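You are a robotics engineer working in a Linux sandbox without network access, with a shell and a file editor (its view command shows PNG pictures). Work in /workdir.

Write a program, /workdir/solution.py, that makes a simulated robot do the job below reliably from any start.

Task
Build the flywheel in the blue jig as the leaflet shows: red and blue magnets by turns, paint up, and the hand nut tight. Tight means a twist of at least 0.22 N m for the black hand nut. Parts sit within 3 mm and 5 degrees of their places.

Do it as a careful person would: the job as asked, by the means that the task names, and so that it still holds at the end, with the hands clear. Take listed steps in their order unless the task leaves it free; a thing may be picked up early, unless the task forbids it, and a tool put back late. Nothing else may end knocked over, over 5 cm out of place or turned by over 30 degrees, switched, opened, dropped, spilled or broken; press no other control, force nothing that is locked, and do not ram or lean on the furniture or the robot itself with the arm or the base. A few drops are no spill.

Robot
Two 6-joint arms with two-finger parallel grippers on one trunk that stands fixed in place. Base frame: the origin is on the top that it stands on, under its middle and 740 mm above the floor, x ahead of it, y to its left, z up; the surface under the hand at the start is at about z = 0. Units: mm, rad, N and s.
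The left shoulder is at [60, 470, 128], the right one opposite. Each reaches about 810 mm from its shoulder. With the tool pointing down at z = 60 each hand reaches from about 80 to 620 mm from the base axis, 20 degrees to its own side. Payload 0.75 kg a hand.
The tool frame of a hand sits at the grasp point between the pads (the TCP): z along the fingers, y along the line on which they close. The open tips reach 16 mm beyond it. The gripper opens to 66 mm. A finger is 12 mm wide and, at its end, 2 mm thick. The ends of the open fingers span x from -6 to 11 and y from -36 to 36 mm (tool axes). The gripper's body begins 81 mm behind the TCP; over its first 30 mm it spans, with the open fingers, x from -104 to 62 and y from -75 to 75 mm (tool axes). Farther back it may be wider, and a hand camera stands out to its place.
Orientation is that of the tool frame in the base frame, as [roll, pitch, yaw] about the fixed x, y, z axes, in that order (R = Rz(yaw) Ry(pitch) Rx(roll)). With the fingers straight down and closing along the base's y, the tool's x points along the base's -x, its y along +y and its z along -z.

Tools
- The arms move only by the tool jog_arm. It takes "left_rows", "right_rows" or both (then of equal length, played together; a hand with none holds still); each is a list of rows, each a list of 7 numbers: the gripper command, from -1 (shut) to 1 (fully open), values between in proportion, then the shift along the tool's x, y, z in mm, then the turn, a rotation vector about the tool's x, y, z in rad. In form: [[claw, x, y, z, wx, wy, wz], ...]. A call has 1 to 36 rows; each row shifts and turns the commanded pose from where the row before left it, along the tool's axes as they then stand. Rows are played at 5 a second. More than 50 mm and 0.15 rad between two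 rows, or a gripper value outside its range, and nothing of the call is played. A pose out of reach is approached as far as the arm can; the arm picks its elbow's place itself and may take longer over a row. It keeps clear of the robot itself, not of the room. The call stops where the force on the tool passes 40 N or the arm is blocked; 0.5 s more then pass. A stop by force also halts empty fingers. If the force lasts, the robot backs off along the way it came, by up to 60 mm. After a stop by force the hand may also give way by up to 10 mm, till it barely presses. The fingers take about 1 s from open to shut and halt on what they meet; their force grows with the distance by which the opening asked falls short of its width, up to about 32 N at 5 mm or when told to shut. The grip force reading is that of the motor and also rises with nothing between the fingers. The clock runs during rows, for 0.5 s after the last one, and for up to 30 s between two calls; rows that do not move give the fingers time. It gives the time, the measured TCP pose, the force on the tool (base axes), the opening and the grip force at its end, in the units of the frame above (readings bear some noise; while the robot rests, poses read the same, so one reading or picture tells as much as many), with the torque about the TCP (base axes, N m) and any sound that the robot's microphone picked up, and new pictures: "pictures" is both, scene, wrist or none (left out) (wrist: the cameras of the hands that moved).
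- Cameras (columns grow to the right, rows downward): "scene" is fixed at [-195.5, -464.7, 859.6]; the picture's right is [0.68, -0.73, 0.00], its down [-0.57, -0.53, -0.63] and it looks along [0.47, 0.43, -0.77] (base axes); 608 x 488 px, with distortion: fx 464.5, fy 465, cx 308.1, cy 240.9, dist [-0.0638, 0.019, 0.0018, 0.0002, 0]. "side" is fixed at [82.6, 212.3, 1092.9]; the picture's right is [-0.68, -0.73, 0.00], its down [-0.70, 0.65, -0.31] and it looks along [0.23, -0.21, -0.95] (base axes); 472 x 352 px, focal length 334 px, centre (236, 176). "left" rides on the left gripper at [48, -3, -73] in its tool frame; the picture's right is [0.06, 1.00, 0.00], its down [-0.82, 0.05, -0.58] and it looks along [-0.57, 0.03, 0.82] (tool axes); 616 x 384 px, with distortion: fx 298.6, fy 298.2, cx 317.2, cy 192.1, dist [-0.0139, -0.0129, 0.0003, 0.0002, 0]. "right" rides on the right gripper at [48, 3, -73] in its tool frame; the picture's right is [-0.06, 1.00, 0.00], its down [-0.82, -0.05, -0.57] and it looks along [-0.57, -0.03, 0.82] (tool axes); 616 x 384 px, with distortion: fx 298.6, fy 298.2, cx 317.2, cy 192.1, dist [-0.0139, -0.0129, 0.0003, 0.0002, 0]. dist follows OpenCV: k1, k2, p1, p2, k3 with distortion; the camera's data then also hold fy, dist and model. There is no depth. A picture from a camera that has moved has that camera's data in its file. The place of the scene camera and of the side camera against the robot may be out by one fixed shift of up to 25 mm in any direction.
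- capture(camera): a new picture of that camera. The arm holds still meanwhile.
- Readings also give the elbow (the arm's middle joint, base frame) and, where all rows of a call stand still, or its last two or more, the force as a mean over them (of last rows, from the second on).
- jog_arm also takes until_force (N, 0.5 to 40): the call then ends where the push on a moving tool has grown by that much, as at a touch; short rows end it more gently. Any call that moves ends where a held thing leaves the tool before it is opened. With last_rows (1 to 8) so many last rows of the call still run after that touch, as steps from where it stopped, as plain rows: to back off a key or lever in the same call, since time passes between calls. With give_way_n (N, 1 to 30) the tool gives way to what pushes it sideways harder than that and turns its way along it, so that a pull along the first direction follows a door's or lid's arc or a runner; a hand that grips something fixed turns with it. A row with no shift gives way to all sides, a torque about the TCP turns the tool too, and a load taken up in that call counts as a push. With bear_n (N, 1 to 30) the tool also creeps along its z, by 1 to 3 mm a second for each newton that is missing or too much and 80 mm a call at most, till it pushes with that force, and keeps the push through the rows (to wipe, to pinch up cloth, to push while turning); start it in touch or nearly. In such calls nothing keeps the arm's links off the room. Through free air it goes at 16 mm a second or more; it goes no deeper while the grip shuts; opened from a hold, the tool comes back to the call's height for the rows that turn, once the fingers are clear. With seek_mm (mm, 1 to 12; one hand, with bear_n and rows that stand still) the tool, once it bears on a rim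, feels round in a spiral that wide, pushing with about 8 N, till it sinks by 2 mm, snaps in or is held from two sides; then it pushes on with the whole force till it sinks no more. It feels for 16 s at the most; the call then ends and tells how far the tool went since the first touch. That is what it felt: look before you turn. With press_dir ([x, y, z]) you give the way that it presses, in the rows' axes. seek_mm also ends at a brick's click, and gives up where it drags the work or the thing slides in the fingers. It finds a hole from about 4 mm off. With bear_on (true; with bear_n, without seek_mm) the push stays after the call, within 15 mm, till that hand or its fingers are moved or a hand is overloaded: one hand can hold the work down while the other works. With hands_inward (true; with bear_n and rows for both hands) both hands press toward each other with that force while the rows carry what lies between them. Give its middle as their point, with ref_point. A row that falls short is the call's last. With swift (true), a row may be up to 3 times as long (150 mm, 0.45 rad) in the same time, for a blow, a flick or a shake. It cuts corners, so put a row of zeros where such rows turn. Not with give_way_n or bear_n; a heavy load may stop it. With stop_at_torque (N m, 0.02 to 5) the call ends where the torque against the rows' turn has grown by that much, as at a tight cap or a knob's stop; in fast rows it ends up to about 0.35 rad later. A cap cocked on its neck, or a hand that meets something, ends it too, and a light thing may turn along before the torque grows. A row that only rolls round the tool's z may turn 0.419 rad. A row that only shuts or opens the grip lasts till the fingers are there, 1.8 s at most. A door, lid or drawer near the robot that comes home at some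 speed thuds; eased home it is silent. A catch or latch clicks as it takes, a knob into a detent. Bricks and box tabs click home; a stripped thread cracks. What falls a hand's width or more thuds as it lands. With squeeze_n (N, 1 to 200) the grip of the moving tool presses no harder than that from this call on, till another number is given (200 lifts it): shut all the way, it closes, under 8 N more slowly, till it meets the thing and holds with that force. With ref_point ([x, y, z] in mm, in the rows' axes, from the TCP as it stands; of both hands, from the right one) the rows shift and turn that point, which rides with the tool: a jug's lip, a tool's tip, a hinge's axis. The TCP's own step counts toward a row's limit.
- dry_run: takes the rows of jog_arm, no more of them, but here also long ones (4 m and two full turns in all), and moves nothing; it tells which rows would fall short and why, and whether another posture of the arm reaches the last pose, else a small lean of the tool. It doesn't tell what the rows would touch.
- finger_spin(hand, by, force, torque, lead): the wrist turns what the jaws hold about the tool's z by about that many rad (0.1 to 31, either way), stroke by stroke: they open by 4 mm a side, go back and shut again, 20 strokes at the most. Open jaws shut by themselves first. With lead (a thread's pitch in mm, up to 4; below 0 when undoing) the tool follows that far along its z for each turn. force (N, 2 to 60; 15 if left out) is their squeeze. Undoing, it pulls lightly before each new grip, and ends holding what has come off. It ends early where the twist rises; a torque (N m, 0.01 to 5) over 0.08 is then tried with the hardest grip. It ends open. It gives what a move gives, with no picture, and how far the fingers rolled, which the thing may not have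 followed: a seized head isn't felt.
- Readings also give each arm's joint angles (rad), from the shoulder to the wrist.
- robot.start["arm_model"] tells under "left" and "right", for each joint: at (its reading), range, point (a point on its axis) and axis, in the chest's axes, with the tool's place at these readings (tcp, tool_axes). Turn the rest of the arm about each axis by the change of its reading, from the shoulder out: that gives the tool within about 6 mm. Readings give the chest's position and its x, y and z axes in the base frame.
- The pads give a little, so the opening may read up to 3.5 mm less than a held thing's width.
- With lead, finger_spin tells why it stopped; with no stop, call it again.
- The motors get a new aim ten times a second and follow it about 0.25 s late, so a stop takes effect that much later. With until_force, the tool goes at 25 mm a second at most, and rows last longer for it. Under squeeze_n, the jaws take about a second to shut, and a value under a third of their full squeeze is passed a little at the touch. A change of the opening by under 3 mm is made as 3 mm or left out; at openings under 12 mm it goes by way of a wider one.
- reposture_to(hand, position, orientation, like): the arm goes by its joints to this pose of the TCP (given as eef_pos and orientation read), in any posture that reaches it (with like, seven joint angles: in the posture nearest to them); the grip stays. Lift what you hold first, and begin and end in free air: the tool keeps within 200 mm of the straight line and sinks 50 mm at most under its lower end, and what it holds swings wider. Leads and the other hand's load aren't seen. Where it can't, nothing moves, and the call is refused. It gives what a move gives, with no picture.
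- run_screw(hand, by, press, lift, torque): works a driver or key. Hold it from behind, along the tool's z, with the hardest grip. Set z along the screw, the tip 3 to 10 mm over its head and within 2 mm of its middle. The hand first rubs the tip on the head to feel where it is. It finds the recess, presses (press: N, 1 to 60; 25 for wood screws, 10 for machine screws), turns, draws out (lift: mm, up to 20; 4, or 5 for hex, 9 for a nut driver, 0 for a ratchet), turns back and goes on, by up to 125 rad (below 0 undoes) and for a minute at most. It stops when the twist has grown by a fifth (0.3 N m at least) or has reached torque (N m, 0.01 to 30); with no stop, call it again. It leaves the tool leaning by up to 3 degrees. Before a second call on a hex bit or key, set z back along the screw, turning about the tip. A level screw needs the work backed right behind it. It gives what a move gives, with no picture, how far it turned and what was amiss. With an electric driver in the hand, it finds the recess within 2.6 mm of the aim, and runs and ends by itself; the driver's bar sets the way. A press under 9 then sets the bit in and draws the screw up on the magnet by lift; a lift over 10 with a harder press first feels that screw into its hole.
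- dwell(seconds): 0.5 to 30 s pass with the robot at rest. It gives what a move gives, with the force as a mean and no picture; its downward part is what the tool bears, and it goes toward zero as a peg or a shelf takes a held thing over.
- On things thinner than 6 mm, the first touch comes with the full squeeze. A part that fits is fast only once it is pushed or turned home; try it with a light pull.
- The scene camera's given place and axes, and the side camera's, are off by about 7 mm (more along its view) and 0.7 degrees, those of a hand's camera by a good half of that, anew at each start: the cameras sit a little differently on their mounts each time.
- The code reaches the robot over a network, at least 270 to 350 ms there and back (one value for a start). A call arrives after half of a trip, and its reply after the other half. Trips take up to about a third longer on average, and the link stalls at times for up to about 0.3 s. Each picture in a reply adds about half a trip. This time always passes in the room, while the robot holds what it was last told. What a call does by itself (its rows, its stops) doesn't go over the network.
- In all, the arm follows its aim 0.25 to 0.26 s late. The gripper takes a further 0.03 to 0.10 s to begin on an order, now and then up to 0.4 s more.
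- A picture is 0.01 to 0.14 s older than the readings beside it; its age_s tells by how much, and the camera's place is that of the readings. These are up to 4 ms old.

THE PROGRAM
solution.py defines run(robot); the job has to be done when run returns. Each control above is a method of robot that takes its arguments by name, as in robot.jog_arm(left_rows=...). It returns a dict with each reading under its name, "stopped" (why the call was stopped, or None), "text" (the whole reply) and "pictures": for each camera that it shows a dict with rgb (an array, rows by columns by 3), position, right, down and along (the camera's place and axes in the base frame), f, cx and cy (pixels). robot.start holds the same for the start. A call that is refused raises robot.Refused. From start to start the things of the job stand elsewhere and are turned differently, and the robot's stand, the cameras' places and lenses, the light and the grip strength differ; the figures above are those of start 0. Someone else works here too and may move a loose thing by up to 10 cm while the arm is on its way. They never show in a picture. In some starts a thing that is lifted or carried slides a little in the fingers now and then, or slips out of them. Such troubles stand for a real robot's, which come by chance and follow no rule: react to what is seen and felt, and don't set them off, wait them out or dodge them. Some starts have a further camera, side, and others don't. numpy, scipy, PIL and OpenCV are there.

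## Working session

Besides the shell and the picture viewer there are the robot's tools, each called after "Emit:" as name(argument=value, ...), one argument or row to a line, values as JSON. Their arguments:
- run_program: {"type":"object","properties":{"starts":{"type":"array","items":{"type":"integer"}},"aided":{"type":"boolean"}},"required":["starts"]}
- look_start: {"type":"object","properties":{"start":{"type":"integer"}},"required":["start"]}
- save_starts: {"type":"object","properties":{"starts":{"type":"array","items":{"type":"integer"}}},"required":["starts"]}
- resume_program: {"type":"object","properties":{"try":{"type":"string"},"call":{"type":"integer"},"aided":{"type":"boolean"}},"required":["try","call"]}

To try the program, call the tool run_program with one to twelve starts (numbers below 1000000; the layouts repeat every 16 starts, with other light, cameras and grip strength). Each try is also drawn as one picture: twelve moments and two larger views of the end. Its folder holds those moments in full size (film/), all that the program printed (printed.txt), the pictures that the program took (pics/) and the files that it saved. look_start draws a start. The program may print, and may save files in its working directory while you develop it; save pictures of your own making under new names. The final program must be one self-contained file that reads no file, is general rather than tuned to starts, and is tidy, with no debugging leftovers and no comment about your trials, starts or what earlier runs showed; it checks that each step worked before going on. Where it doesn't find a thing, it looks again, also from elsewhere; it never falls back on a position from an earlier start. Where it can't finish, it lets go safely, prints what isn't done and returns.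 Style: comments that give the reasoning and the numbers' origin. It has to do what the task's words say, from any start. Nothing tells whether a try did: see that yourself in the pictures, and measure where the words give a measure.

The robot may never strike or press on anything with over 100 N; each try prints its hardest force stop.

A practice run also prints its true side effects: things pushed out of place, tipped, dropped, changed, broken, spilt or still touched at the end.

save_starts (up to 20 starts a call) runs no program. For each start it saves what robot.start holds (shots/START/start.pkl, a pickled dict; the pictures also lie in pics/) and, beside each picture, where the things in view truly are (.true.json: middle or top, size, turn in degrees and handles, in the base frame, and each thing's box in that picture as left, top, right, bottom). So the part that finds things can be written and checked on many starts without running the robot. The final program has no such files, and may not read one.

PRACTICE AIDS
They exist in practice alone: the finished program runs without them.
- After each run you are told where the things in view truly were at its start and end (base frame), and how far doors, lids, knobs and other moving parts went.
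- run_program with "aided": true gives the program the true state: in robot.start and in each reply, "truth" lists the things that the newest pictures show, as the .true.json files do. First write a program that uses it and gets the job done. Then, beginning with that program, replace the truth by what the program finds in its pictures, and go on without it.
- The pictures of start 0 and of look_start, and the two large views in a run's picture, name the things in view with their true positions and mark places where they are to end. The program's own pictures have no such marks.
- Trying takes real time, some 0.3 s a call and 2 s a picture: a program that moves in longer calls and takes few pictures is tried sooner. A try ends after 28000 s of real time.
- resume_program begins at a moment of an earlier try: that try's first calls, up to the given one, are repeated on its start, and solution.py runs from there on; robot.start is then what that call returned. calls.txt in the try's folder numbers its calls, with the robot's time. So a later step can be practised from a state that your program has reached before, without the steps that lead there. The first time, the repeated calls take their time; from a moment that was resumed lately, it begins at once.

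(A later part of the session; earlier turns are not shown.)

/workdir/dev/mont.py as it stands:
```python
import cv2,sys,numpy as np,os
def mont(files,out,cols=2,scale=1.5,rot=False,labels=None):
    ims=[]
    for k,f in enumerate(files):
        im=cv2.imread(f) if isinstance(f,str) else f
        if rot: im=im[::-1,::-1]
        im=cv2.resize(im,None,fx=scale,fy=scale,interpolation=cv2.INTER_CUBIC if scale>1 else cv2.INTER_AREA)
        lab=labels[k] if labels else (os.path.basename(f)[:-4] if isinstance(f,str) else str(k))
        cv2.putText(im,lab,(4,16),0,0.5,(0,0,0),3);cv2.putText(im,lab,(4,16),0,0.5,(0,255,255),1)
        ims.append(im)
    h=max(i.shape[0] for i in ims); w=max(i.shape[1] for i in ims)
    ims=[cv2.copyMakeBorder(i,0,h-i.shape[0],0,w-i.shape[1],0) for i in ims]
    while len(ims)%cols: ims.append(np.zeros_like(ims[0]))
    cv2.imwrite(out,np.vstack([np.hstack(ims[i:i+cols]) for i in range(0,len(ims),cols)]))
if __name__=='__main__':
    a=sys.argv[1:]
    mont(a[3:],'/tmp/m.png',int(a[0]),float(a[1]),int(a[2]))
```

```bash
cd /workdir; cat src/d_calibration.py src/e_arms.py
```

```text
# ------------------------------------------------------------- calibration

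class Calibration:
    """The arms' true geometry and the places of the fixed things, from all fits so far.

    Each arm has an offset in every joint, a sag in the three that bear weight, a nudge of its
    camera and a shift of its base. Each fixed thing has x, y and a turn."""

    OFFSETS, SAGS, CAMERA, BASE, SIZE = slice(0, 6), slice(6, 9), slice(9, 15), slice(15, 18), 18
    SAGGING = [1, 2, 4]
    # How large these may be: the tool is a few degrees off, mostly in the wrist; sags are per N m.
    SPREAD = np.r_[.015, .01, .012, .045, .03, .045, .0015, .004, .008, np.full(3, 5), np.full(3, .4 * DEG), 4, 4, 1]
    # What the model leaves unexplained in the place of a camera.
    LEFTOVER = spread(.5, .5, .15, .15)

    def __init__(self, mounts):
        self.nominal = mounts
        self.first = {hand: i * self.SIZE for i, hand in enumerate(mounts)}
        self.values, self.spreads = np.zeros(2 * self.SIZE), np.tile(self.SPREAD, 2)
        self.means = self.values.copy()
        self.covariance = np.diag(self.spreads ** 2)
        self.records = []

    def arm(self, hand):
        return self.values[self.first[hand]:][:self.SIZE]

    def mount(self, hand):
        return nudged(self.nominal[hand], self.arm(hand)[self.CAMERA])

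    def errors(self, hand, q):
        """True less read joint angles."""
        errors = np.zeros(q.shape) + self.arm(hand)[self.OFFSETS]
        errors[..., self.SAGGING] += self.arm(hand)[self.SAGS] * weight_torques(hand, q)[..., self.SAGGING]
        return errors

    def frames(self, hand, q):
        return shift(*self.arm(hand)[self.BASE]) @ joint_frames(hand, q + self.errors(hand, q))

    def tool(self, hand, q):
        """Where the tool truly is when the joints read q."""
        return self.frames(hand, q)[..., 5, :, :]

    def joints(self, hand, tool):
        """What the joints read when the tool truly is there."""
        q = solve_joints(hand, shift(*-self.arm(hand)[self.BASE]) @ tool)
        return q - self.errors(hand, q - self.errors(hand, q))

    def add_place(self, name, pose):
        self.first[name] = len(self.values)
        guess = [pose[0, 3], pose[1, 3], heading(pose)]
        self.values, self.means = np.r_[self.values, guess], np.r_[self.means, guess]
        self.spreads = np.r_[self.spreads, 50, 50, .3]
        self.solve()

    def place(self, name):
        x, y, turn = self.values[self.first[name]:][:3]
        return shift(x, y) @ rot(2, turn)

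    def add_fingers(self, hand, sighting, fit):
        """The fingers show where the camera sits on the tool. Their model is good to about 0.2 mm."""
        self.record(hand, None, sighting, fit, np.eye(4), np.diag(spread(.2, .2, .3, .3) ** 2))

    def add(self, hand, q, sighting, fit, truth):
        """`truth` is the name of a fixed thing, or the pose of a loose one of which only
        the height and the lean are known."""
        lever, ray = np.eye(6), apply(fit.pose, sighting.middle) - sighting.eye
        lever[:3, 3:] = np.cross(ray, np.eye(3))
        noise = lever @ np.diag(self.LEFTOVER ** 2) @ lever.T
        # Blur and shade make a thing look some 0.4 px larger or smaller, and so nearer or farther.
        noise[:3, :3] += np.outer(ray, ray) * (.4 * norm(ray) / sighting.picture.focal[0] / sighting.radius) ** 2
        if not isinstance(truth, str):
            noise += np.diag(spread(100, .2, .1, 60) ** 2)
        self.record(hand, q, sighting, fit, truth, noise)

    def record(self, hand, q, sighting, fit, truth, noise):
        softened = np.linalg.inv(np.eye(6) + fit.information @ noise)
        information = softened @ fit.information
        aim = np.linalg.solve(information + 1e-6 * np.eye(6), softened @ fit.pull)
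        self.records.append((hand, q, sighting.to_camera @ fit.pose, sighting.middle, truth, information, aim))

    def effects(self, hand, q, point):
        """The camera's pose, and how each of the arm's values moves something seen at `point`
        (in the camera's frame). With q None, all is in the tool's frame."""
        J, frames = np.zeros((self.SIZE, 6)), None if q is None else self.frames(hand, q)
        tool = np.eye(4) if q is None else frames[5]
        camera = tool @ self.mount(hand)
        point, axes = apply(camera, point), tool[:3, :3].T
        J[self.CAMERA] = np.block([[axes, np.zeros((3, 3))], [np.cross(axes, point - camera[:3, 3]), axes]])
        if q is not None:
            axes = joint_axes(frames)
            J[self.OFFSETS] = np.c_[np.cross(axes, point - frames[:, :3, 3]), axes]
            J[self.SAGS] = J[self.SAGGING] * weight_torques(hand, q)[self.SAGGING, None]
            J[self.BASE, :3] = np.eye(3)
        return camera, J.T

    def solve(self, rounds=1):
        """Gauss-Newton steps in which records that disagree with the rest count for less."""
        for i in range(rounds):
            H = np.diag(self.spreads ** -2.)
            g = H @ (self.means - self.values)
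            for hand, q, seen, middle, truth, information, aim in self.records:
                J = np.zeros((6, len(self.values)))
                camera, effects = self.effects(hand, q, apply(seen, middle))
                J[:, self.first[hand]:][:, :self.SIZE] = effects
                if isinstance(truth, str):
                    J[[0, 1, 5], self.first[truth] + np.arange(3)] = -1
                    truth = self.place(truth)
                miss = difference(camera @ seen, truth, middle) - aim
                doubt = J @ self.covariance @ J.T if len(self.covariance) == len(H) else np.eye(6) * 1e3
                surprise = miss @ np.linalg.solve(np.eye(6) + information @ doubt, information @ miss)
                weighted = J.T @ information / (1 + surprise / 20)
                H += weighted @ J
                g += weighted @ miss
            self.covariance = np.linalg.inv(H)
            self.values = self.values + self.covariance @ g

    def doubt(self, hand, q, point):
        """Standard deviations of the pose of something seen at `point` in the camera's frame."""
        J, i = self.effects(hand, q, point)[1], self.first[hand]
        return np.sqrt(np.diag(J @ self.covariance[i:i + self.SIZE, i:i + self.SIZE] @ J.T))


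# -------------------------------------------------------------------- arms

class Trouble(Exception):
    """A step that didn't work out."""


def read_pose(reply, hand):
    pose = shift(*reply[hand + "_eef_pos"])
    pose[:3, :3] = Rotation.from_euler("xyz", reply[hand + "_orientation"]).as_matrix()
    return pose


class Arm:
    """One arm's readings and commands.

    A joint trails its command by a steady droop plus, against the way it last moved, a play that its
    friction causes. The commands lead by as much, and a Kalman filter per joint keeps both up to date."""

    # Half the play (rad), found by reversing each joint; it and the droop grow with the torque (per N m).
    PLAY = np.array([2.7, 3, 5.7, 3, 5, 2.7]) * 1e-3
    PLAY_RATE, DROOP_RATE = np.array([[0, 1.6, 0, 0, 0, 0], [0, 2.4, 0, 0, 0, 0]]) * 1e-3
    # A row's limits are 50 mm and 0.15 rad.
    ROW_SHIFT, ROW_TURN = 48, .145

    def __init__(self, hand, reply):
        self.hand, self.asked = hand, FULL_OPENING
        self.state = np.tile([0., 1.], (6, 1))  # droop, and the play as a share of the usual
        self.doubt = np.tile(np.diag([.005, .15]) ** 2, (6, 1, 1))
        self.read(reply)
        self.start_anew()

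    def read(self, reply):
        self.q = solve_joints(self.hand, read_pose(reply, self.hand))
        self.opening = reply[self.hand + "_grip_width"]

    def start_anew(self):
        """After a stop the robot goes on from where the tool is, not from what it was told."""
        self.sent = self.q.copy()
        self.load_changed()

    def load_changed(self):
        self.doubt[:, 0, 0] += .01 ** 2

    def play(self, q):
        return self.PLAY + self.PLAY_RATE * abs(weight_torques(self.hand, q))

    def timed(self, path, pace):
        """The path's joints row by row, at `pace` mm a row, easing in and out."""
        poses = forward(self.hand, path)
        steps = difference(poses[:-1], poses[1:])
        length = np.r_[0, np.cumsum(np.maximum(norm(steps[:, :3]) / pace, norm(steps[:, 3:]) / min(pace / 250, .135)))]
        speeds = np.array([.25])
        while speeds.sum() < length[-1]:
            k = np.arange(len(speeds) + 1) + 1
            speeds = np.minimum(np.minimum(k / 2, k[::-1] / 4), 1)
        at = np.cumsum(speeds) / speeds.sum() * length[-1]
        return np.array([np.interp(at, length, joint) for joint in path.T]).T

    def rows(self, path, pace, grip):
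        """The rows that take the joints' readings along the path."""
        targets = self.timed(np.vstack([self.q, path]), pace)
        droop = self.state[:, 0] + self.DROOP_RATE * (weight_torques(self.hand, targets) - weight_torques(self.hand, self.q))
        plays = self.state[:, 1] * self.play(targets)
        self.way = np.clip((self.state[:, 0] - self.q + self.sent) / (self.state[:, 1] * self.play(self.q)), -1, 1)
        commands = [self.sent]
        for before, target, lag, play in zip([self.q, *targets], targets, droop, plays):
            self.way = np.clip(self.way + (target - before) / 4e-4, -1, 1)
            command = target - lag + self.way * play
            command[2] = max(command[2], ELBOW_OFFSET + .05)
            step = difference(*forward(self.hand, np.array([commands[-1], command])))
            pieces = int(1.02 * max(norm(step[:3]) / self.ROW_SHIFT, norm(step[3:]) / self.ROW_TURN)) + 1
            commands += list(np.linspace(commands[-1], command, pieces + 1)[1:])
        self.state[:, 0], self.sent = droop[-1], commands[-1]
        self.doubt[:, 0, 0] += 6e-4 ** 2 + (.015 * min(abs(targets - self.q).max(), .5)) ** 2
        poses = forward(self.hand, np.array(commands))
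        steps = difference(np.eye(4), inverse(poses[:-1]) @ poses[1:])
        return np.c_[np.full(len(steps), grip), steps].tolist()

    def learn(self):
        """Takes in the lag at the end of a move that touched nothing."""
        H = np.c_[np.ones(6), -self.way * self.play(self.q)]
        PH = np.einsum("jab,jb->ja", self.doubt, H)
        gain = PH / ((H * PH).sum(1) + 1.2e-3 ** 2)[:, None]
        self.state += gain * (self.q - self.sent - (H * self.state).sum(1))[:, None]
        self.state[:, 1] = np.clip(self.state[:, 1], .5, 1.5)
        self.doubt -= gain[:, :, None] * PH[:, None, :]


class View:
    """A hand camera's picture with the readings that go with it."""

    def __init__(self, calibration, arm, data):
        self.calibration, self.hand, self.q, self.opening = calibration, arm.hand, arm.q, arm.opening
        self.picture = Picture(data)
        self.mount = calibration.mount(self.hand)
        for corners in finger_hulls(self.opening):
            self.picture.cover(apply(inverse(self.mount), corners))
        self.update()

    def update(self):
        """Places the camera by the calibration as it now stands."""
        self.tool = self.calibration.tool(self.hand, self.q)
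        self.picture.pose = self.tool @ self.calibration.mount(self.hand)
        return self

    def sighting(self, members, screens=()):
        return Sighting(self.picture, self.picture.pose, members, screens)

    def in_hand(self, shape):
        return Sighting(self.picture, self.mount, shape, [(finger_shape(self.opening), np.eye(4))], held=True)

    def share(self, shape, pose):
        """How much of the shape's edges would lie in the free part of the picture."""
        return self.picture.sees(apply(pose, shape.edges[:, :3])).mean()

    def doubt(self, point):
        """How far off the calibration may put a thing seen at this point."""
        return self.calibration.doubt(self.hand, self.q, apply(inverse(self.picture.pose), point))


class Rig:
    """The robot, moved in true poses."""

    def __init__(self, robot):
        self.robot, start = robot, robot.start
        self.arms = {hand: Arm(hand, start) for hand in SIDE}
        self.calibration = Calibration({hand: inverse(read_pose(start, hand)) @ Picture(start["pictures"][hand]).pose
                                        for hand in SIDE})
        self.view = None

    def place_camera(self, hand, data):
        """Finds where the camera sits from the open fingers in its picture; it is most off along its view."""
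        mount = self.calibration.nominal[hand]
        sighting = Sighting(Picture(data), mount, finger_shape(self.arms[hand].opening), held=True)
        found = sighting.search([shift(*mount[:3, 2] * k) for k in range(-24, 25, 2)], 14, keep=3)
        fit = max((sighting.refine(pose, spread(6, 6, .5, .5), np.eye(4), COARSE[2:]) for _, pose in found),
                  key=lambda f: f.support)
        if fit.support > .8:
            self.calibration.add_fingers(hand, sighting, fit)
            self.calibration.solve(3)
        return fit.support > .8

    def tool(self, hand):
        return self.calibration.tool(hand, self.arms[hand].q)

    def take_in(self, hand, reply):
        for arm in self.arms.values():
            arm.read(reply)
        if hand in (reply.get("pictures") or {}):
            if self.view:
                self.view.picture.forget()
            self.view = View(self.calibration, self.arms[hand], reply["pictures"][hand])

    def send(self, hand, rows, look=False):
        """Plays the rows; returns whether they all ran."""
        for first in range(0, len(rows), 36):
            shown = {"pictures": "wrist"} if look and first + 36 >= len(rows) else {}
            reply = self.robot.jog_arm(**{hand + "_rows": rows[first:first + 36]}, **shown)
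            self.take_in(hand, reply)
            if reply["stopped"]:
                self.arms[hand].start_anew()
                return False
        return True

    def follow(self, hand, path, pace, opening=None, look=False, touching=False):
        """Moves along a path of joint readings. `touching`: the hand or its load may meet something."""
        arm = self.arms[hand]
        arm.asked = arm.asked if opening is None else opening
        grip = 2 * arm.asked / FULL_OPENING - 1
        rows = arm.rows(path, pace, grip)
        # The arm follows 0.25 s late and a picture is up to 0.14 s old, so give both a row to come to rest.
        if not self.send(hand, rows + [[grip, 0, 0, 0, 0, 0, 0]] * look, look):
            raise Trouble("the arm was stopped")
        if not touching:
            arm.learn()

    def straight(self, hand, poses, pace, **options):
        """Moves the tool in straight lines through these poses."""
        poses = [self.tool(hand), *np.reshape(poses, (-1, 4, 4))]
        tools = [nudged(a, difference(a, b) * k / 6) for a, b in zip(poses, poses[1:]) for k in range(1, 7)]
        path = self.calibration.joints(hand, np.array(tools))
        if joint_margin(path[-1]) < -.05 or abs(np.diff(path, axis=0)).max() > 1:
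            raise Trouble("a pose is out of reach")
        self.follow(hand, path, pace, **options)

    def grip(self, hand, opening, look=False):
        """Moves the fingers alone and returns the opening that they come to."""
        self.arms[hand].asked = opening
        self.send(hand, [[2 * opening / FULL_OPENING - 1, 0, 0, 0, 0, 0, 0]] * 2, look)
        return self.arms[hand].opening

    def look(self, hand):
        self.grip(hand, self.arms[hand].asked, look=True)
        return self.view

    def spin(self, hand, **options):
        reply = self.robot.finger_spin(hand=hand, **options)
        self.take_in(hand, reply)
        self.arms[hand].start_anew()
        self.arms[hand].asked = self.arms[hand].opening
        return reply
```

```bash
cd /workdir; cat src/f_parts.py src/g_bench.py; cat dev/off.py
```

```text
# ------------------------------------------------------------------- parts

def turns(n, period=2 * np.pi):
    return rot(2, np.arange(n) * period / n)


@dataclass
class Hold:
    """A way to grip: the point between the pads and the closing line's azimuths, in the part's frame;
    the width there, and how far below that point the tips reach."""
    point: tuple
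    width: float
    dip: float
    azimuths: tuple = (0, 180)
    round_axis: bool = False  # the point goes round with the azimuth
    seats: bool = True  # the part can be set in with this hold
    cost: float = 0.


@dataclass(eq=False)
class Kind:
    """`tint` is the colour to search for; `symmetry` how many turns make the part look and fit the same;
    `entry` the height over its seat at which it meets a tight fit, and `drop` the one at which it is let go."""
    name: str
    shape: Shape
    tint: str
    symmetry: int
    holds: list
    entry: float
    drop: float = 0.
    tumbles: bool = False  # it may be found lying or leaning

    def looks(self, step):
        """Turns that cover the ways it can look, `step` mm apart at its rim."""
        if self.symmetry == ROUND:
            return turns(1)
        period = 2 * np.pi / self.symmetry
        return turns(int(np.clip(period * self.shape.radius / step, 3, 72)), period)


ROUND, ALL_ROUND = 24, tuple(range(0, 360, 15))


def wall_holds(radius, z, width, dip, azimuths=ALL_ROUND):
    """Holds on a ring's wall, with the camera on either side."""
    return [Hold((radius * s, 0, z), width, dip, tuple(a + 90 - 90 * s for a in azimuths), round_axis=True) for s in (1, -1)]


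def magnet_kind(colour):
    # The outer finger can't enter the cup, so a magnet is held by its top and falls the last half of its height.
    return Kind(colour + " magnet", magnet_shape(colour), colour, 1,
                [Hold((0, 0, 20.5), 6.2, 3.5), Hold((.3, 0, 14), 32.7, 5, (90, 270), seats=False, cost=1)],
                entry=28.5, drop=13, tumbles=True)


KINDS = {kind.name: kind for kind in (
    Kind("cup", CUP, "brass", 2, wall_holds(53.85, 17, 3.3, 7), entry=12),
    Kind("cage", CAGE, "green", 8, wall_holds(43.6, 22, 2, 3.5, range(0, 360, 45)), entry=30, drop=5),
    Kind("bar", BAR, "orange", 2, [Hold((x, 0, 7), 24, 4, (90, 270), cost=abs(x) / 15) for x in (0, -20, 20)], entry=23.5),
    magnet_kind("red"), magnet_kind("blue"),
    Kind("hub", HUB, "grey", 1, [Hold((0, 0, 16), 31, 6, ALL_ROUND)], entry=23),
    Kind("nut", NUT, "black", 6, [Hold((0, 0, 17), 34.5, 7, tuple(range(30, 360, 60)))], entry=11.5, drop=10),
    Kind("liner", LINER, None, ROUND, wall_holds(43.75, 15.2, 7.4, 2.5), entry=14.5, drop=3),
    Kind("rivet", RIVET, None, ROUND, [Hold((0, 0, 19.3), 11, 4.5, ALL_ROUND)], entry=17, drop=4, tumbles=True))}


@dataclass(eq=False)
class Part:
    """`pose` is in the base frame for a loose part, in the jig's for a seated one, and in the tool's for a held one."""
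    kind: Kind
    pose: np.ndarray
    likeness: float = 1.
    tries: int = 0

    def middle(self):
        return apply(self.pose, self.kind.shape.middle)


# ------------------------------------------------------------------- bench

def post(radius, height):
    return Shape([tube(0, radius, 0, height)], [arc(radius, z, step=radius / 3) for z in (0, height)])


# The robot's own feet, and the pole in its middle.
ROBOT_PARTS = [(post(52, 110), np.eye(4)), (post(35, 500), np.eye(4))] + [
    (shape, shift(*at[:2])) for at in SHOULDER.values() for shape in (post(108, 14), post(72, 130))]
# The parts lie within this box round the jig. Beyond it are the wall and other people's benches.
AREA = np.array([[-330, -540], [390, 500]])
WALLS = Shape([block(415, 999, -999, 999, 0, 999), block(250, 999, -999, -640, 0, 400)])


def peaks(image, least):
    """Pixel positions of the local maxima over `least`, highest first."""
    rows, columns = np.nonzero((image >= cv2.dilate(image, np.ones((7, 7)))) & (image > least))
    return np.c_[columns, rows][np.argsort(-image[rows, columns])]


def blobs(picture, evidence, radius, least=25):
    """Where the evidence gathers in patches the size of a thing with this radius (mm), on the table."""
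    scale = picture.focal[0] / norm(picture.ground(picture.centre, 0) - picture.pose[:3, 3]).clip(120, 1200)
    step = int(1 + radius * scale / 12)
    small = cv2.resize(evidence, None, fx=1 / step, fy=1 / step, interpolation=cv2.INTER_AREA).astype(np.float32)
    return (peaks(cv2.GaussianBlur(small, (0, 0), .6 * radius * scale / step), least) + .5) * step - .5


class Bench:
    """Where everything is, as far as it has been seen."""

    def __init__(self, calibration):
        self.calibration = calibration
        self.fixtures = {}  # shapes by name; the calibration keeps their places
        self.leaflet = None
        self.loose, self.seated = [], []

    def jig(self):
        return self.calibration.place("jig")

    def assembly(self):
        return [(JIG, np.eye(4))] + [(part.kind.shape, part.pose) for part in self.seated]

    def racks(self):
        return [(shape, self.calibration.place(name)) for name, shape in self.fixtures.items() if name != "jig"]

    def furniture(self):
        """What never holds a part. Until the leaflet is found it is taken to stand as near as it can."""
        if "jig" not in self.fixtures:
            return ROBOT_PARTS
        return ROBOT_PARTS + [(LEAFLET, self.jig() @ shift(190) if self.leaflet is None else self.leaflet)]

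    def obstacles(self, but=None):
        found = self.furniture() + self.racks() + [(p.kind.shape, p.pose) for p in self.loose if p is not but]
        if "jig" in self.fixtures:
            found += [(shape, self.jig() @ pose) for shape, pose in self.assembly() + [(WALLS, np.eye(4))]]
        return found

    def screens(self, point, but=None):
        """What may hide a thing at this point."""
        return [(shape, pose) for shape, pose in self.obstacles(but)
                if norm(apply(pose, shape.middle) - point) < shape.radius + 50 and shape is not WALLS]

    def holds(self, point):
        local = apply(inverse(self.jig()), point)[:2]
        return (AREA[0] < local).all() and (local < AREA[1]).all()

    def floors(self, point, margin=6):
        """The heights at which a part could stand near this point."""
        heights = {0.}
        for shape, pose in self.racks():
            local = apply(inverse(pose), point)
            if shape.distance(local * (1, 1, 0) + UP) < margin:
                heights.add(FLANGE_TOP)
        return sorted(heights)

    def measure(self, view, name):
        """Fits a fixed thing in the view and, if it shows well, takes that into the calibration."""
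        shape, pose = self.fixtures[name], self.calibration.place(name)
        if view.update().share(shape, pose) < .4:
            return False
        point = apply(pose, shape.middle)
        sighting = view.sighting(self.assembly() if name == "jig" else shape)
        doubt = 2 * view.doubt(point) + spread(1, 1, .3, .3)
        start = sighting.search([pose @ rot(2, k * doubt[5] / 2) for k in (-1, 0, 1)], 1.5 * norm(doubt[:3]))[0][1]
        fit = sighting.refine(start, doubt, tolerances=COARSE if doubt[2] > 5 else FINE)
        if fit.support < .6 or fit.seen < .4:
            return False
        self.calibration.add(view.hand, view.q, sighting, fit, name)
        self.calibration.solve(3 if doubt[2] > 5 else 1)
        return True

    def spot_jig(self, picture):
        """The jig's pose in a picture from any camera, as (support, pose). Of the two ways
        round that it looks alike, it stands with its key toward the worker."""
        sighting, best = Sighting(picture, picture.pose, JIG), (0, None)
        for uv in blobs(picture, picture.colour("blue") * picture.free, 80)[:4]:
            point = picture.ground(uv, PLATE_TOP)
            pose = sighting.search(shift(*point[:2]) @ rot(2, -np.pi / 2) @ turns(30, np.pi), 80)[0][1]
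            fit = sighting.refine(pose, spread(20, 20, 3, 4), tolerances=COARSE)
            if fit.seen > .55 and fit.support > best[0] and 100 < point[0] < 550 and abs(point[1]) < 400:
                best = fit.support, shift(*fit.pose[:2, 3]) @ rot(2, heading(fit.pose))
        picture.forget()
        return best

    def add_fixture(self, name, shape, pose):
        self.fixtures[name] = shape
        self.calibration.add_place(name, pose)

    def find_leaflet(self, views):
        """The leaflet stands somewhere behind the jig, facing the worker."""
        middle, found = self.jig() @ shift(220), []
        poses = [middle @ shift(0, y) @ rot(2, a * DEG) for y, a in grid([-70, 0, 70], range(-10, 11, 2))]
        for view in views:
            if view.update().share(LEAFLET, middle) > .3:
                sighting = view.sighting(LEAFLET)
                likeness, pose = sighting.search(poses, 60)[0]
                found.append((likeness, sighting.refine(pose, spread(10, 1, .3, 2), tolerances=COARSE).pose))
                view.picture.forget()
        likeness, pose = max(found, key=lambda f: f[0], default=(0, None))
        if likeness > .3:
            self.leaflet = pose

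    def find_rack(self, views, name, shape):
        """The racks are cream and screwed down square to the jig."""
        found = []
        for view in views:
            picture, sighting = view.update().picture, view.sighting(shape)
            for uv in blobs(picture, picture.colour("cream") * self.unexplained(view), shape.radius * .7, 15)[:3]:
                point = picture.ground(uv, 15)
                if self.holds(point) and all(rack.distance(apply(inverse(at), point)) > 10 for rack, at in self.racks()):
                    likeness, pose = sighting.search([shift(*point[:2]) @ rot(2, heading(self.jig()))], 60)[0]
                    fit = sighting.refine(pose, spread(3, 2, .5, 2))
                    found.append((likeness * fit.support * (fit.seen > .55), fit.pose))
            picture.forget()
        mark, pose = max(found, key=lambda f: f[0], default=(0, None))
        if mark > .3:
            self.add_fixture(name, shape, pose)

    def unexplained(self, view):
        """The pixels that show neither the fingers nor anything known."""
        picture, mask = view.picture, view.picture.free.copy()
        to_camera = inverse(picture.pose)
        for shape, pose in self.furniture() + [(JIG, self.jig())] + [(p.kind.shape, p.pose) for p in self.loose]:
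            picture.cover(apply(to_camera @ pose, shape.corners), mask, 3)
        for shape, pose in self.assembly()[1:]:
            picture.cover(apply(to_camera @ self.jig() @ pose, shape.corners), mask, 3)
        return mask

    def clutter(self, view):
        """How surely each pixel lies among edges of all directions that no rack accounts for."""
        picture, mask = view.picture, self.unexplained(view)
        for shape, pose in self.racks():
            sighting = view.sighting(shape)
            for screw in shape.screws:
                picture.cover(apply(sighting.to_camera @ pose, arc(4.5, screw[2], *screw[:2])[:, :3]), mask, 1)
            uv, normals = sighting.drawn(pose, sighting.edges(pose))
            for ends in (uv[:, None] + normals[:, None, ::-1] * [[-4, 4], [4, -4]])[picture.inside(uv)]:
                cv2.polylines(mask, [ends.round().astype(np.int32)], False, 0, 4)
        mask = cv2.erode(mask, np.ones((3, 3)))
        # Grain gives weak edges everywhere; only what stands out of it counts.
        pairs = [cv2.subtract(np.maximum(*picture.edge_maps[k:k + 2]), 70) * mask for k in range(0, DIRECTIONS, 2)]
        near = np.sort([cv2.GaussianBlur(cv2.dilate(pair, np.ones((5, 5))), (0, 0), 3) for pair in pairs], 0)
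        return (near[0] // 2 + near[1] // 2) * mask

    def hints(self, view, kind):
        """Places at which this view may show a part of the kind."""
        picture, shape = view.picture, kind.shape
        evidence = picture.colour(kind.tint) * self.unexplained(view) if kind.tint else self.clutter(view)
        radius = norm(shape.corners[:, :2]).max()
        points = [picture.ground(uv, shape.middle[2]) for uv in blobs(picture, evidence, radius, 8 if radius > 40 else 20)[:10]]
        return [p for p in points if self.holds(p) and norm(p - picture.pose[:3, 3]) < 520]

    def best_match(self, view, kind, point, reach):
        """The likeliest upright pose of the kind near the point, as (likeness, pose)."""
        sighting = view.sighting(kind.shape, self.screens(point))
        poses = [shift(*point[:2], z) @ turn for z in self.floors(point) for turn in kind.looks(5)]
        return sighting.search(poses, reach)[0]

    def scan(self, views, kind, wanted):
        """Takes up to `wanted` more parts of the kind from these views into the list of loose ones. A find is
        judged by all the views that have a free sight of it, since stains and shadows fit in few."""
        shape, found = kind.shape, []
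        for view in views:
            for point in self.hints(view.update(), kind):
                found.append(self.best_match(view, kind, point, .6 * shape.radius + 4) + (view,))
            view.picture.forget()
        judged = []
        for likeness, pose, source in sorted(found, key=lambda f: -f[0]):
            point = apply(pose, shape.middle)
            if likeness < .12 or any(norm(part.middle() - point) < .6 * shape.radius + 4 for part in judged):
                continue
            screens, marks = self.screens(point), [.3]
            for view in views:
                sighting = view.sighting(shape, screens)
                near = norm(point - sighting.eye) < 520
                if view is source or near and view.share(shape, pose) > .9 and len(sighting.edges(pose)) > 15:
                    marks.append(sighting.slide(pose, 3 + 2 * norm((view.doubt(point) + source.doubt(point))[:3]))[0])
            judged.append(Part(kind, pose, (np.mean(marks) + likeness) / 2))
        judged = [part for part in sorted(judged, key=lambda p: -p.likeness) if part.likeness > .22][:wanted]
        self.loose += judged
        for view in views:
            view.picture.forget()
        return judged
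from core import *
NAMES={'flywheel cup':'cup','flywheel hub':'hub','steel rivet':'rivet','magnet cage':'cage','red magnet':'red magnet','blue magnet':'blue magnet','magnet liner':'liner','clamp bar':'bar','hand nut':'nut','black hand nut':'nut'}
COUNT={'rivet':6,'red magnet':4,'blue magnet':4}
class Fake: pass
def truths(d):
    T={}
    for r in [d['start']]+d['log']:
        for t in r.get('truth',[]): T[(t['name'],tuple(t['centre']))]=t
    return list(T.values())
def setup(s):
    d=load(s);rb=Fake();rb.start=d['start'];rig=Rig(rb);b=Bench(rig.calibration)
    for h in SIDE: assert rig.place_camera(h,d['start']['pictures'][h])
    sup,pose=b.spot_jig(Picture(d['start']['pictures']['scene']));print(s,'jig from scene %.2f'%sup,pose[:2,3],heading(pose)/DEG)
    b.add_fixture('jig',JIG,pose)
    views=[]
    for r in d['log']:
        if r['tag']=='odd': continue
        a=rig.arms[r['hand']];a.read(r);views.append(View(rig.calibration,a,r['pictures'][r['hand']]));views[-1].tag=r['tag']
    jv=[v for v in views if v.tag=='jig'];k=min(2,len(jv)-1);jv=jv[k:]+jv[:k]
    sup,pose=b.spot_jig(jv[0].picture);cal=rig.calibration;i=cal.first['jig'];cal.values[i:i+3]=cal.means[i:i+3]=[*pose[:2,3],heading(pose)]
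    n=[b.measure(v,'jig') for v in jv+[v for v in views if v.tag!='jig']]
    right=[v for v in views if v.hand=='right'];b.find_leaflet(right)
    for name,shape in(('magnet rack',MAGNET_RACK),('rivet rack',RIVET_RACK)):
        b.find_rack(right,name,shape)
        if name in b.fixtures: n+=[b.measure(v,name) for v in right]
    for v in views: v.picture.forget()
    print('  ',sum(n),'fits',[(inverse(b.jig())@p)[:2,3].round(1) for _,p in b.racks()+b.furniture()[-1:]])
    return d,rig,b,views
if __name__=='__main__':
  for s in map(int,sys.argv[1:]):
    t=time.time();d,rig,b,views=setup(s);t1=time.time();T=truths(d)
    for kind in KINDS.values():
        n=COUNT.get(kind.name,1);got=b.scan(views,kind,n+3);tt=[x for x in T if NAMES[x['name']]==kind.name];out=[]
        b.loose=[p for p in b.loose if not any(p is g for g in got[n:])]
        for p in got:
            e=min([norm(p.middle()[:2]-x['centre'][:2]) for x in tt],default=-1)
            out.append('%.2f'%p.likeness+('' if 0<=e<15 else '?' if e<0 else '!(%d,%d)'%tuple(p.middle()[:2])))
        miss=[(x['centre'],x['tilt']) for x in tt if not any(norm(p.middle()[:2]-x['centre'][:2])<15 for p in got)]
        print('   ',kind.name,*out,'MISSED %s'%miss if miss else '',end=';')
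    print('\n   time %.1f %.1f'%(t1-t,time.time()-t1))
```

```bash
cd /workdir/dev; cat core.py cal2.py prep.py; cat lib1.py | head -100; ls /tmp/prep* /workdir/runs /workdir/shots | head -80
```

```text
import glob,sys,pickle,time
sys.path.insert(0,'/workdir/dev')
for _f in sorted(glob.glob('/workdir/src/[a-z]_*.py')): exec(compile(open(_f).read(),_f,'exec'))
from mont import mont
np.set_printoptions(precision=2,suppress=True,linewidth=190)
RUNS={s:glob.glob(f'/workdir/runs/00[67]_start{s}/log.pkl')[0] for s in range(16)}
def load(run):
    d=pickle.load(open(RUNS[run] if isinstance(run,int) else glob.glob(f'/workdir/runs/{run}*/log.pkl')[0],'rb'))
    return d if isinstance(d,dict) else dict(log=d)
def overlay(items,scale=3,crop=True,pad=10,gamma=1):
    """items: (sighting, pose[, colour])"""
    pic=items[0][0].picture;im=cv2.resize((255*(pic.rgb[...,::-1]/255.)**gamma).astype(np.uint8),None,fx=scale,fy=scale,interpolation=cv2.INTER_CUBIC);U=[]
    for it in items:
        s,pose=it[:2];uv=s.drawn(pose,s.edges(pose))[0];U.append((uv+.5)*scale-.5)
        for u,ok in zip(U[-1],s.usable(uv)):
            if abs(u).max()<1e4 and ok: cv2.circle(im,(int(round(u[0])),int(round(u[1]))),1,it[2] if len(it)>2 else (0,0,255),-1)
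    if crop and sum(map(len,U)):
        U=np.vstack(U);x0,y0=np.maximum(U.min(0)-pad*scale,0).astype(int);x1,y1=np.maximum(U.max(0)+pad*scale,0).astype(int)
        if im[y0:y1,x0:x1].size: im=im[y0:y1,x0:x1]
    return np.ascontiguousarray(im[::-1,::-1])
def tiles(ims,out='/tmp/m.png',cols=6,size=300,labels=None):
    mont([cv2.resize(i,None,fx=size/max(i.shape[:2]),fy=size/max(i.shape[:2]),interpolation=cv2.INTER_AREA) for i in ims],out,cols,1,labels=labels)
def reading(r,hand):
    M=np.eye(4);M[:3,:3]=Rotation.from_euler('xyz',r[hand+'_orientation']).as_matrix();M[:3,3]=r[hand+'_eef_pos'];return M
def prepared(s):
    d=pickle.load(open(f'/tmp/prep{s}.pkl','rb'))
    for v in d['views']: v['p']=p=Picture(v['data']);p.pose=v['cam'];p.free=v['free']
    return d
from cal1 import *
def gather(s):
    d=load(s);cal=begin(d);J=shift(*JXY[s])@shift(-10,10)
    views=[V(cal,r,r['hand']) for r in d['log']];obs=[]
    jv=[v for v in views if v.r['tag']=='jig'];k=min(2,len(jv)-1);jv=jv[k:]+jv[:k]
    for i,v in enumerate(jv+[v for v in views if v.r['tag']!='jig']):
        known='jig' in cal.first
        sg,f=v.find(JIG,[cal.place('jig')] if known else [J@rot(2,a*DEG) for a in range(-12,13,4)],0 if known else 20)
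        if f.support>.7:
            if not known: cal.add_place('jig',J)
            cal.add(v.hand,v.q,sg,f,'jig');cal.solve(3 if i<3 else 1);obs.append(('jig',v))
    for name,shape,off in(('mr',MAGNET_RACK,(10,-190)),('rr',RIVET_RACK,(25,-334))):
        for v in views:
            if v.hand=='left': continue
            known=name in cal.first
            sg,f=v.find(shape,[cal.place(name)] if known else [cal.place('jig')@shift(*off)@rot(2,a*DEG) for a in range(-12,13,4)],0 if known else 30)
            if f.support>.6 and f.seen>.6:
                if not known: cal.add_place(name,f.pose)
                cal.add(v.hand,v.q,sg,f,name);cal.solve();obs.append((name,v))
    for t in truths(d):
        if t['name'] in SHP:
            shape,off=SHP[t['name']];P=shift(*t['centre'][:2])@rot(2,(t['yaw']+off)*DEG)
            cal.add_place(t['name'],P);i=cal.first[t['name']];cal.spreads[i:i+2]=.3
            for v in views:
                sg,f=v.find(shape,[P],6)
                if f.support>.6 and f.seen>.6:
                    cal.add(v.hand,v.q,sg,f,t['name']);cal.solve(2);obs.append((t['name'],v))
    cal.solve(5)
    return d,cal,views,obs
if __name__=='__main__':
  R={};A=[]
  for s in range(16):
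    d,cal,views,obs=gather(s)
    print(s,'jig',cal.values[cal.first['jig']:][:3]*[1,1,57.3]-[*JXY[s],0],end=' ')
    for name in('mr','rr'):
        if name in cal.first: X=inverse(cal.place('jig'))@cal.place(name);print(name,np.r_[X[:2,3],heading(X)/DEG],end=' ')
    print()
    for h in SIDE:
        n=sum(r[0]==h for r in cal.records)
        if n>6: A.append(cal.arm(h).copy())
    for hand,q,seen,middle,truth,info,aim in cal.records:
        if q is None: continue
        cam=cal.tool(hand,q)@cal.mount(hand);m=aim-difference(cam@seen,cal.place(truth),middle)
        ray=unit(apply(cam@seen,middle)-cam[:3,3]);dep=m[:3]@ray
        R.setdefault(truth,[]).append(np.r_[m[:3]-dep*ray,dep,m[3:]/DEG])
  for k,v in R.items(): v=np.array(v);print(k,len(v),np.median(v,0),1.48*np.median(abs(v-np.median(v,0)),0))
  A=np.array(A)*np.r_[[1e3]*9,1,1,1,[57.3]*3,1,1,1];print(A.mean(0),A.std(0),sep='\n')
from cal2 import *
# caches calibrated survey views for offline tests
for s in range(16):
    d,cal,views,obs=gather(s)
    sg=None;res=[]
    for v in views:
        sg=Sighting(v.p,v.cam(),LEAFLET);P=cal.place('jig')@shift(215,0)
        if v.hand=='right' and v.p.sees(apply(P,LEAFLET.edges[:,:3])).mean()>.3:
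            sc,pose=sg.search([P@shift(0,y)@rot(2,a*DEG) for a in range(-8,9,2) for y in(-60,0,60)],60)[0];res.append((sc,sg.refine(pose,spread(10,1,.3,2),tolerances=(4,3,2.5,2,2,1.5,1.5,1.2)).pose))
    J=cal.place('jig')
    out=dict(truth=truths(d),jig=J,leaflet=max(res,key=lambda r:r[0])[1],mr=J@shift(10,-190),rr=J@shift(25,-335),
      views=[dict(hand=v.hand,tag=v.r['tag'],data=v.r['pictures'][v.hand],cam=v.cam(),free=v.p.free,q=v.q,w=v.w) for v in views])
    pickle.dump(out,open(f'/tmp/prep{s}.pkl','wb'))
import numpy as np, pickle, os, time
from scipy.spatial.transform import Rotation as Rot
np.set_printoptions(precision=2,suppress=True,linewidth=170)
def rx(a): c,s=np.cos(a),np.sin(a); return np.array([[1,0,0],[0,c,-s],[0,s,c]])
def ry(a): c,s=np.cos(a),np.sin(a); return np.array([[c,0,s],[0,1,0],[-s,0,c]])
def rz(a): c,s=np.cos(a),np.sin(a); return np.array([[c,-s,0],[s,c,0],[0,0,1]])
D=np.pi/180
def T(R=np.eye(3),p=(0,0,0)):
    M=np.eye(4);M[:3,:3]=R;M[:3,3]=p;return M
def inv(M): return T(M[:3,:3].T,-M[:3,:3].T@M[:3,3])
def Rdown(yaw=0,pitch=0): return rz(yaw*D)@ry(-pitch*D)@np.diag([-1.,1,-1])
def rv(R): return Rot.from_matrix(R).as_rotvec()
def pose(r,h): return T(Rot.from_euler('xyz',r[h+'_orientation']).as_matrix(),r[h+'_eef_pos'])
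SH={'left':np.array([60,470,128.]),'right':np.array([60,-470,128.])}
SG={'left':np.array([-1,1,1,-1,1,-1.]),'right':np.ones(6)}
L1=np.hypot(59.55,300);A1=np.arctan2(59.55,300)
LO=np.array([-3.054,-1.815,0.035,-3.054,-1.8326,-3.054]);HI=np.array([3.054,1.2217,3.1067,3.054,2.199,3.054])
def frames(h,q):
    M=T(rz(q[0]),SH[h]);out=[M]
    for X in (T(ry(q[1])),T(ry(q[2]),[59.55,0,300]),T(rz(q[3]),[0,0,200]),T(ry(q[4]),[0,0,100]),T(rz(q[5]),[0,0,105]),T(p=[0,0,95])):
        M=M@X;out.append(M)
    return out
def fk(h,q): return frames(h,q)[-1]
def ik(h,M,check=True):
    w=M[:3,3]-200*M[:3,2]-SH[h];r=np.hypot(w[0],w[1]);d=np.linalg.norm(w)
    if d>604.5 and check: return None
    q1=np.arctan2(w[1],w[0])
    b=np.arccos(np.clip((d*d-L1*L1-9e4)/(600*L1),-1,1))
    q2=np.arctan2(r,w[2])-np.arctan2(300*np.sin(b),L1+300*np.cos(b))-A1;q3=b+A1
    W=(rz(q1)@ry(q2+q3)).T@M[:3,:3]
    q=np.array([q1,q2,q3,np.arctan2(W[1,2],W[0,2]),np.arccos(np.clip(W[2,2],-1,1)),np.arctan2(W[2,1],-W[2,0])])
    if check and (np.any(q<LO+.03) or np.any(q>HI-.03) or q[4]<.25 or abs(q[3])>1.7): return None
    return q
def joints(r,h): return np.array(r[h+'_joint angles'])[[0,1,3,4,5,6]]*SG[h]
def cyl(q):
    a,b=q[1]+A1,q[1]+q[2]
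    return np.array([q[0],L1*np.sin(a)+300*np.sin(b),L1*np.cos(a)+300*np.cos(b),q[3],b+q[4],q[5]])
def uncyl(c):
    d=np.hypot(c[1],c[2]);b=np.arccos(np.clip((d*d-L1*L1-9e4)/(600*L1),-1,1))
    q2=np.arctan2(c[1],c[2])-np.arctan2(300*np.sin(b),L1+300*np.cos(b))-A1;q3=b+A1
    return np.array([c[0],q2,q3,c[3],c[4]-q2-q3,c[5]])
class A:
    def __init__(s,robot):
        s.robot=robot; s.r=robot.start; s.cmd={h:pose(s.r,h) for h in SH}; s.g={'left':1,'right':1}; s.log=[]; s.calls=[]; s.t0=time.time()
    def send(s,h,poses,hold=0,tag='',quiet=False,**kw):
        rows=[];M0=s.cmd[h]
        for M in poses:
            X=inv(M0)@M;rows.append([float(v) for v in (s.g[h],*X[:3,3],*rv(X[:3,:3]))]);M0=M
        rows+=[[s.g[h],0,0,0,0,0,0]]*hold
        for i in range(0,len(rows),36):
            r=s.robot.jog_arm(**{h+'_rows':rows[i:i+36]},**(kw if i+36>=len(rows) else {}))
            if r['stopped']: break
        s.r=r;s.cmd[h]=M0
        Q=pose(r,h)
        if not quiet: print(tag,h[0],'t',r['time_s'],'rt %.0f'%(time.time()-s.t0),'cmd',M0[:3,3],'err',Q[:3,3]-M0[:3,3],(rv(Q[:3,:3]@M0[:3,:3].T)/D).round(1),'F',r[h+'_contact_force'],'w',r[h+'_grip_width'],r[h+'_gripper_force'],r['stopped'] or '',[l for l in r['text'].split('\n') if 'short' in l] or '')
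        s.calls.append(dict(hand=h,tag=tag,cmd=M0,**{k:v for k,v in r.items() if k not in('pictures','truth')}))
        if r.get('pictures'): s.log.append(dict(tag=tag,hand=h,cmd=M0,**r))
        if r['stopped']: s.cmd[h]=Q
        return r
    def go(s,h,M=None,g=None,line=False,step=45,**kw):
        if g is not None: s.g[h]=g
        if M is None: M=s.cmd[h]
        q1=ik(h,M)
        if q1 is None: print('unreachable',kw.get('tag'),M[:3,3]); return None
        M0=s.cmd[h];c0,c1=cyl(ik(h,M0,False)),cyl(q1)
        for n in range(1,200):
            if line: P=[T(M0[:3,:3]@Rot.from_rotvec(rv(M0[:3,:3].T@M[:3,:3])*k/n).as_matrix(),M0[:3,3]+(M[:3,3]-M0[:3,3])*k/n) for k in range(1,n+1)]
            else: P=[fk(h,uncyl(c0+(c1-c0)*k/n)) for k in range(1,n+1)]
            X=[inv(a)@b for a,b in zip([M0]+P,P)]
            if all(np.linalg.norm(x[:3,3])<step and np.linalg.norm(rv(x[:3,:3]))<.145 for x in X): break
        return s.send(h,P,**kw)
    def look(s,h,target,dist,yaw=0,pitch=0,tag='',ang=22,roll=0,**kw):
        R=Rdown(yaw,pitch)@rx(roll*D); cam=np.array([48,3 if h=='right' else -3,-73.]); d=np.array([-np.sin(ang*D),0,np.cos(ang*D)])
        return s.go(h,T(R,np.array(target)-R@(cam+dist*d)),pictures='wrist',tag=tag,hold=2,**kw)
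    def up(s,h,z):
        M=s.cmd[h].copy();M[2,3]=max(z,M[2,3]);return s.go(h,M,quiet=True)
    def save(s): pickle.dump(dict(log=s.log,calls=s.calls,start=s.robot.start),open('log.pkl','wb'))
def path(h,M0,M,n): 
    c0,c1=cyl(ik(h,M0,False)),cyl(ik(h,M,False))
    return [fk(h,uncyl(c0+(c1-c0)*k/n)) for k in range(1,n+1)]
def both(a,goal,tag):
    for n in range(1,100):
        rows={}
        for h in goal:
            P=path(h,a.cmd[h],goal[h],n);X=[inv(p)@q for p,q in zip([a.cmd[h]]+P,P)]
            rows[h+'_rows']=[[float(v) for v in (1,*x[:3,3],*rv(x[:3,:3]))] for x in X]
        if all(np.linalg.norm(r[1:4])<48 and np.linalg.norm(r[4:])<.147 for v in rows.values() for r in v): break
    r=a.robot.jog_arm(**{k:v+[[1,0,0,0,0,0,0]] for k,v in rows.items()},pictures='wrist')
    for h in goal:
        a.cmd[h]=goal[h];a.log.append(dict(tag=tag,hand=h,cmd=goal[h],**{**r,'pictures':{h:r['pictures'][h]}}))
    print(tag,r['time_s'],'rt %.0f'%(time.time()-a.t0),r['stopped'],[np.round(pose(r,h)[:3,3]-goal[h][:3,3]) for h in goal])
    a.r=r
/tmp/prep0.pkl
/tmp/prep1.pkl
/tmp/prep10.pkl
/tmp/prep11.pkl
/tmp/prep12.pkl
/tmp/prep13.pkl
/tmp/prep14.pkl
/tmp/prep15.pkl
/tmp/prep2.pkl
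/tmp/prep3.pkl
/tmp/prep4.pkl
/tmp/prep5.pkl
/tmp/prep6.pkl
/tmp/prep7.pkl
/tmp/prep8.pkl
/tmp/prep9.pkl

/workdir/runs:
002_start0
003_start0
004_start0
005_start0
006_start1
006_start14
006_start2
006_start3
006_start4
006_start5
007_start0
007_start10
007_start11
007_start12
007_start13
007_start15
007_start6
007_start7
007_start8
007_start9
008_start0
008_start1
008_start3
008_start5
009_start0
009_start1
009_start3
010_start0

/workdir/shots:
0
1
10
11
12
13
14
15
2
3
4
5
6
7
8
9
```

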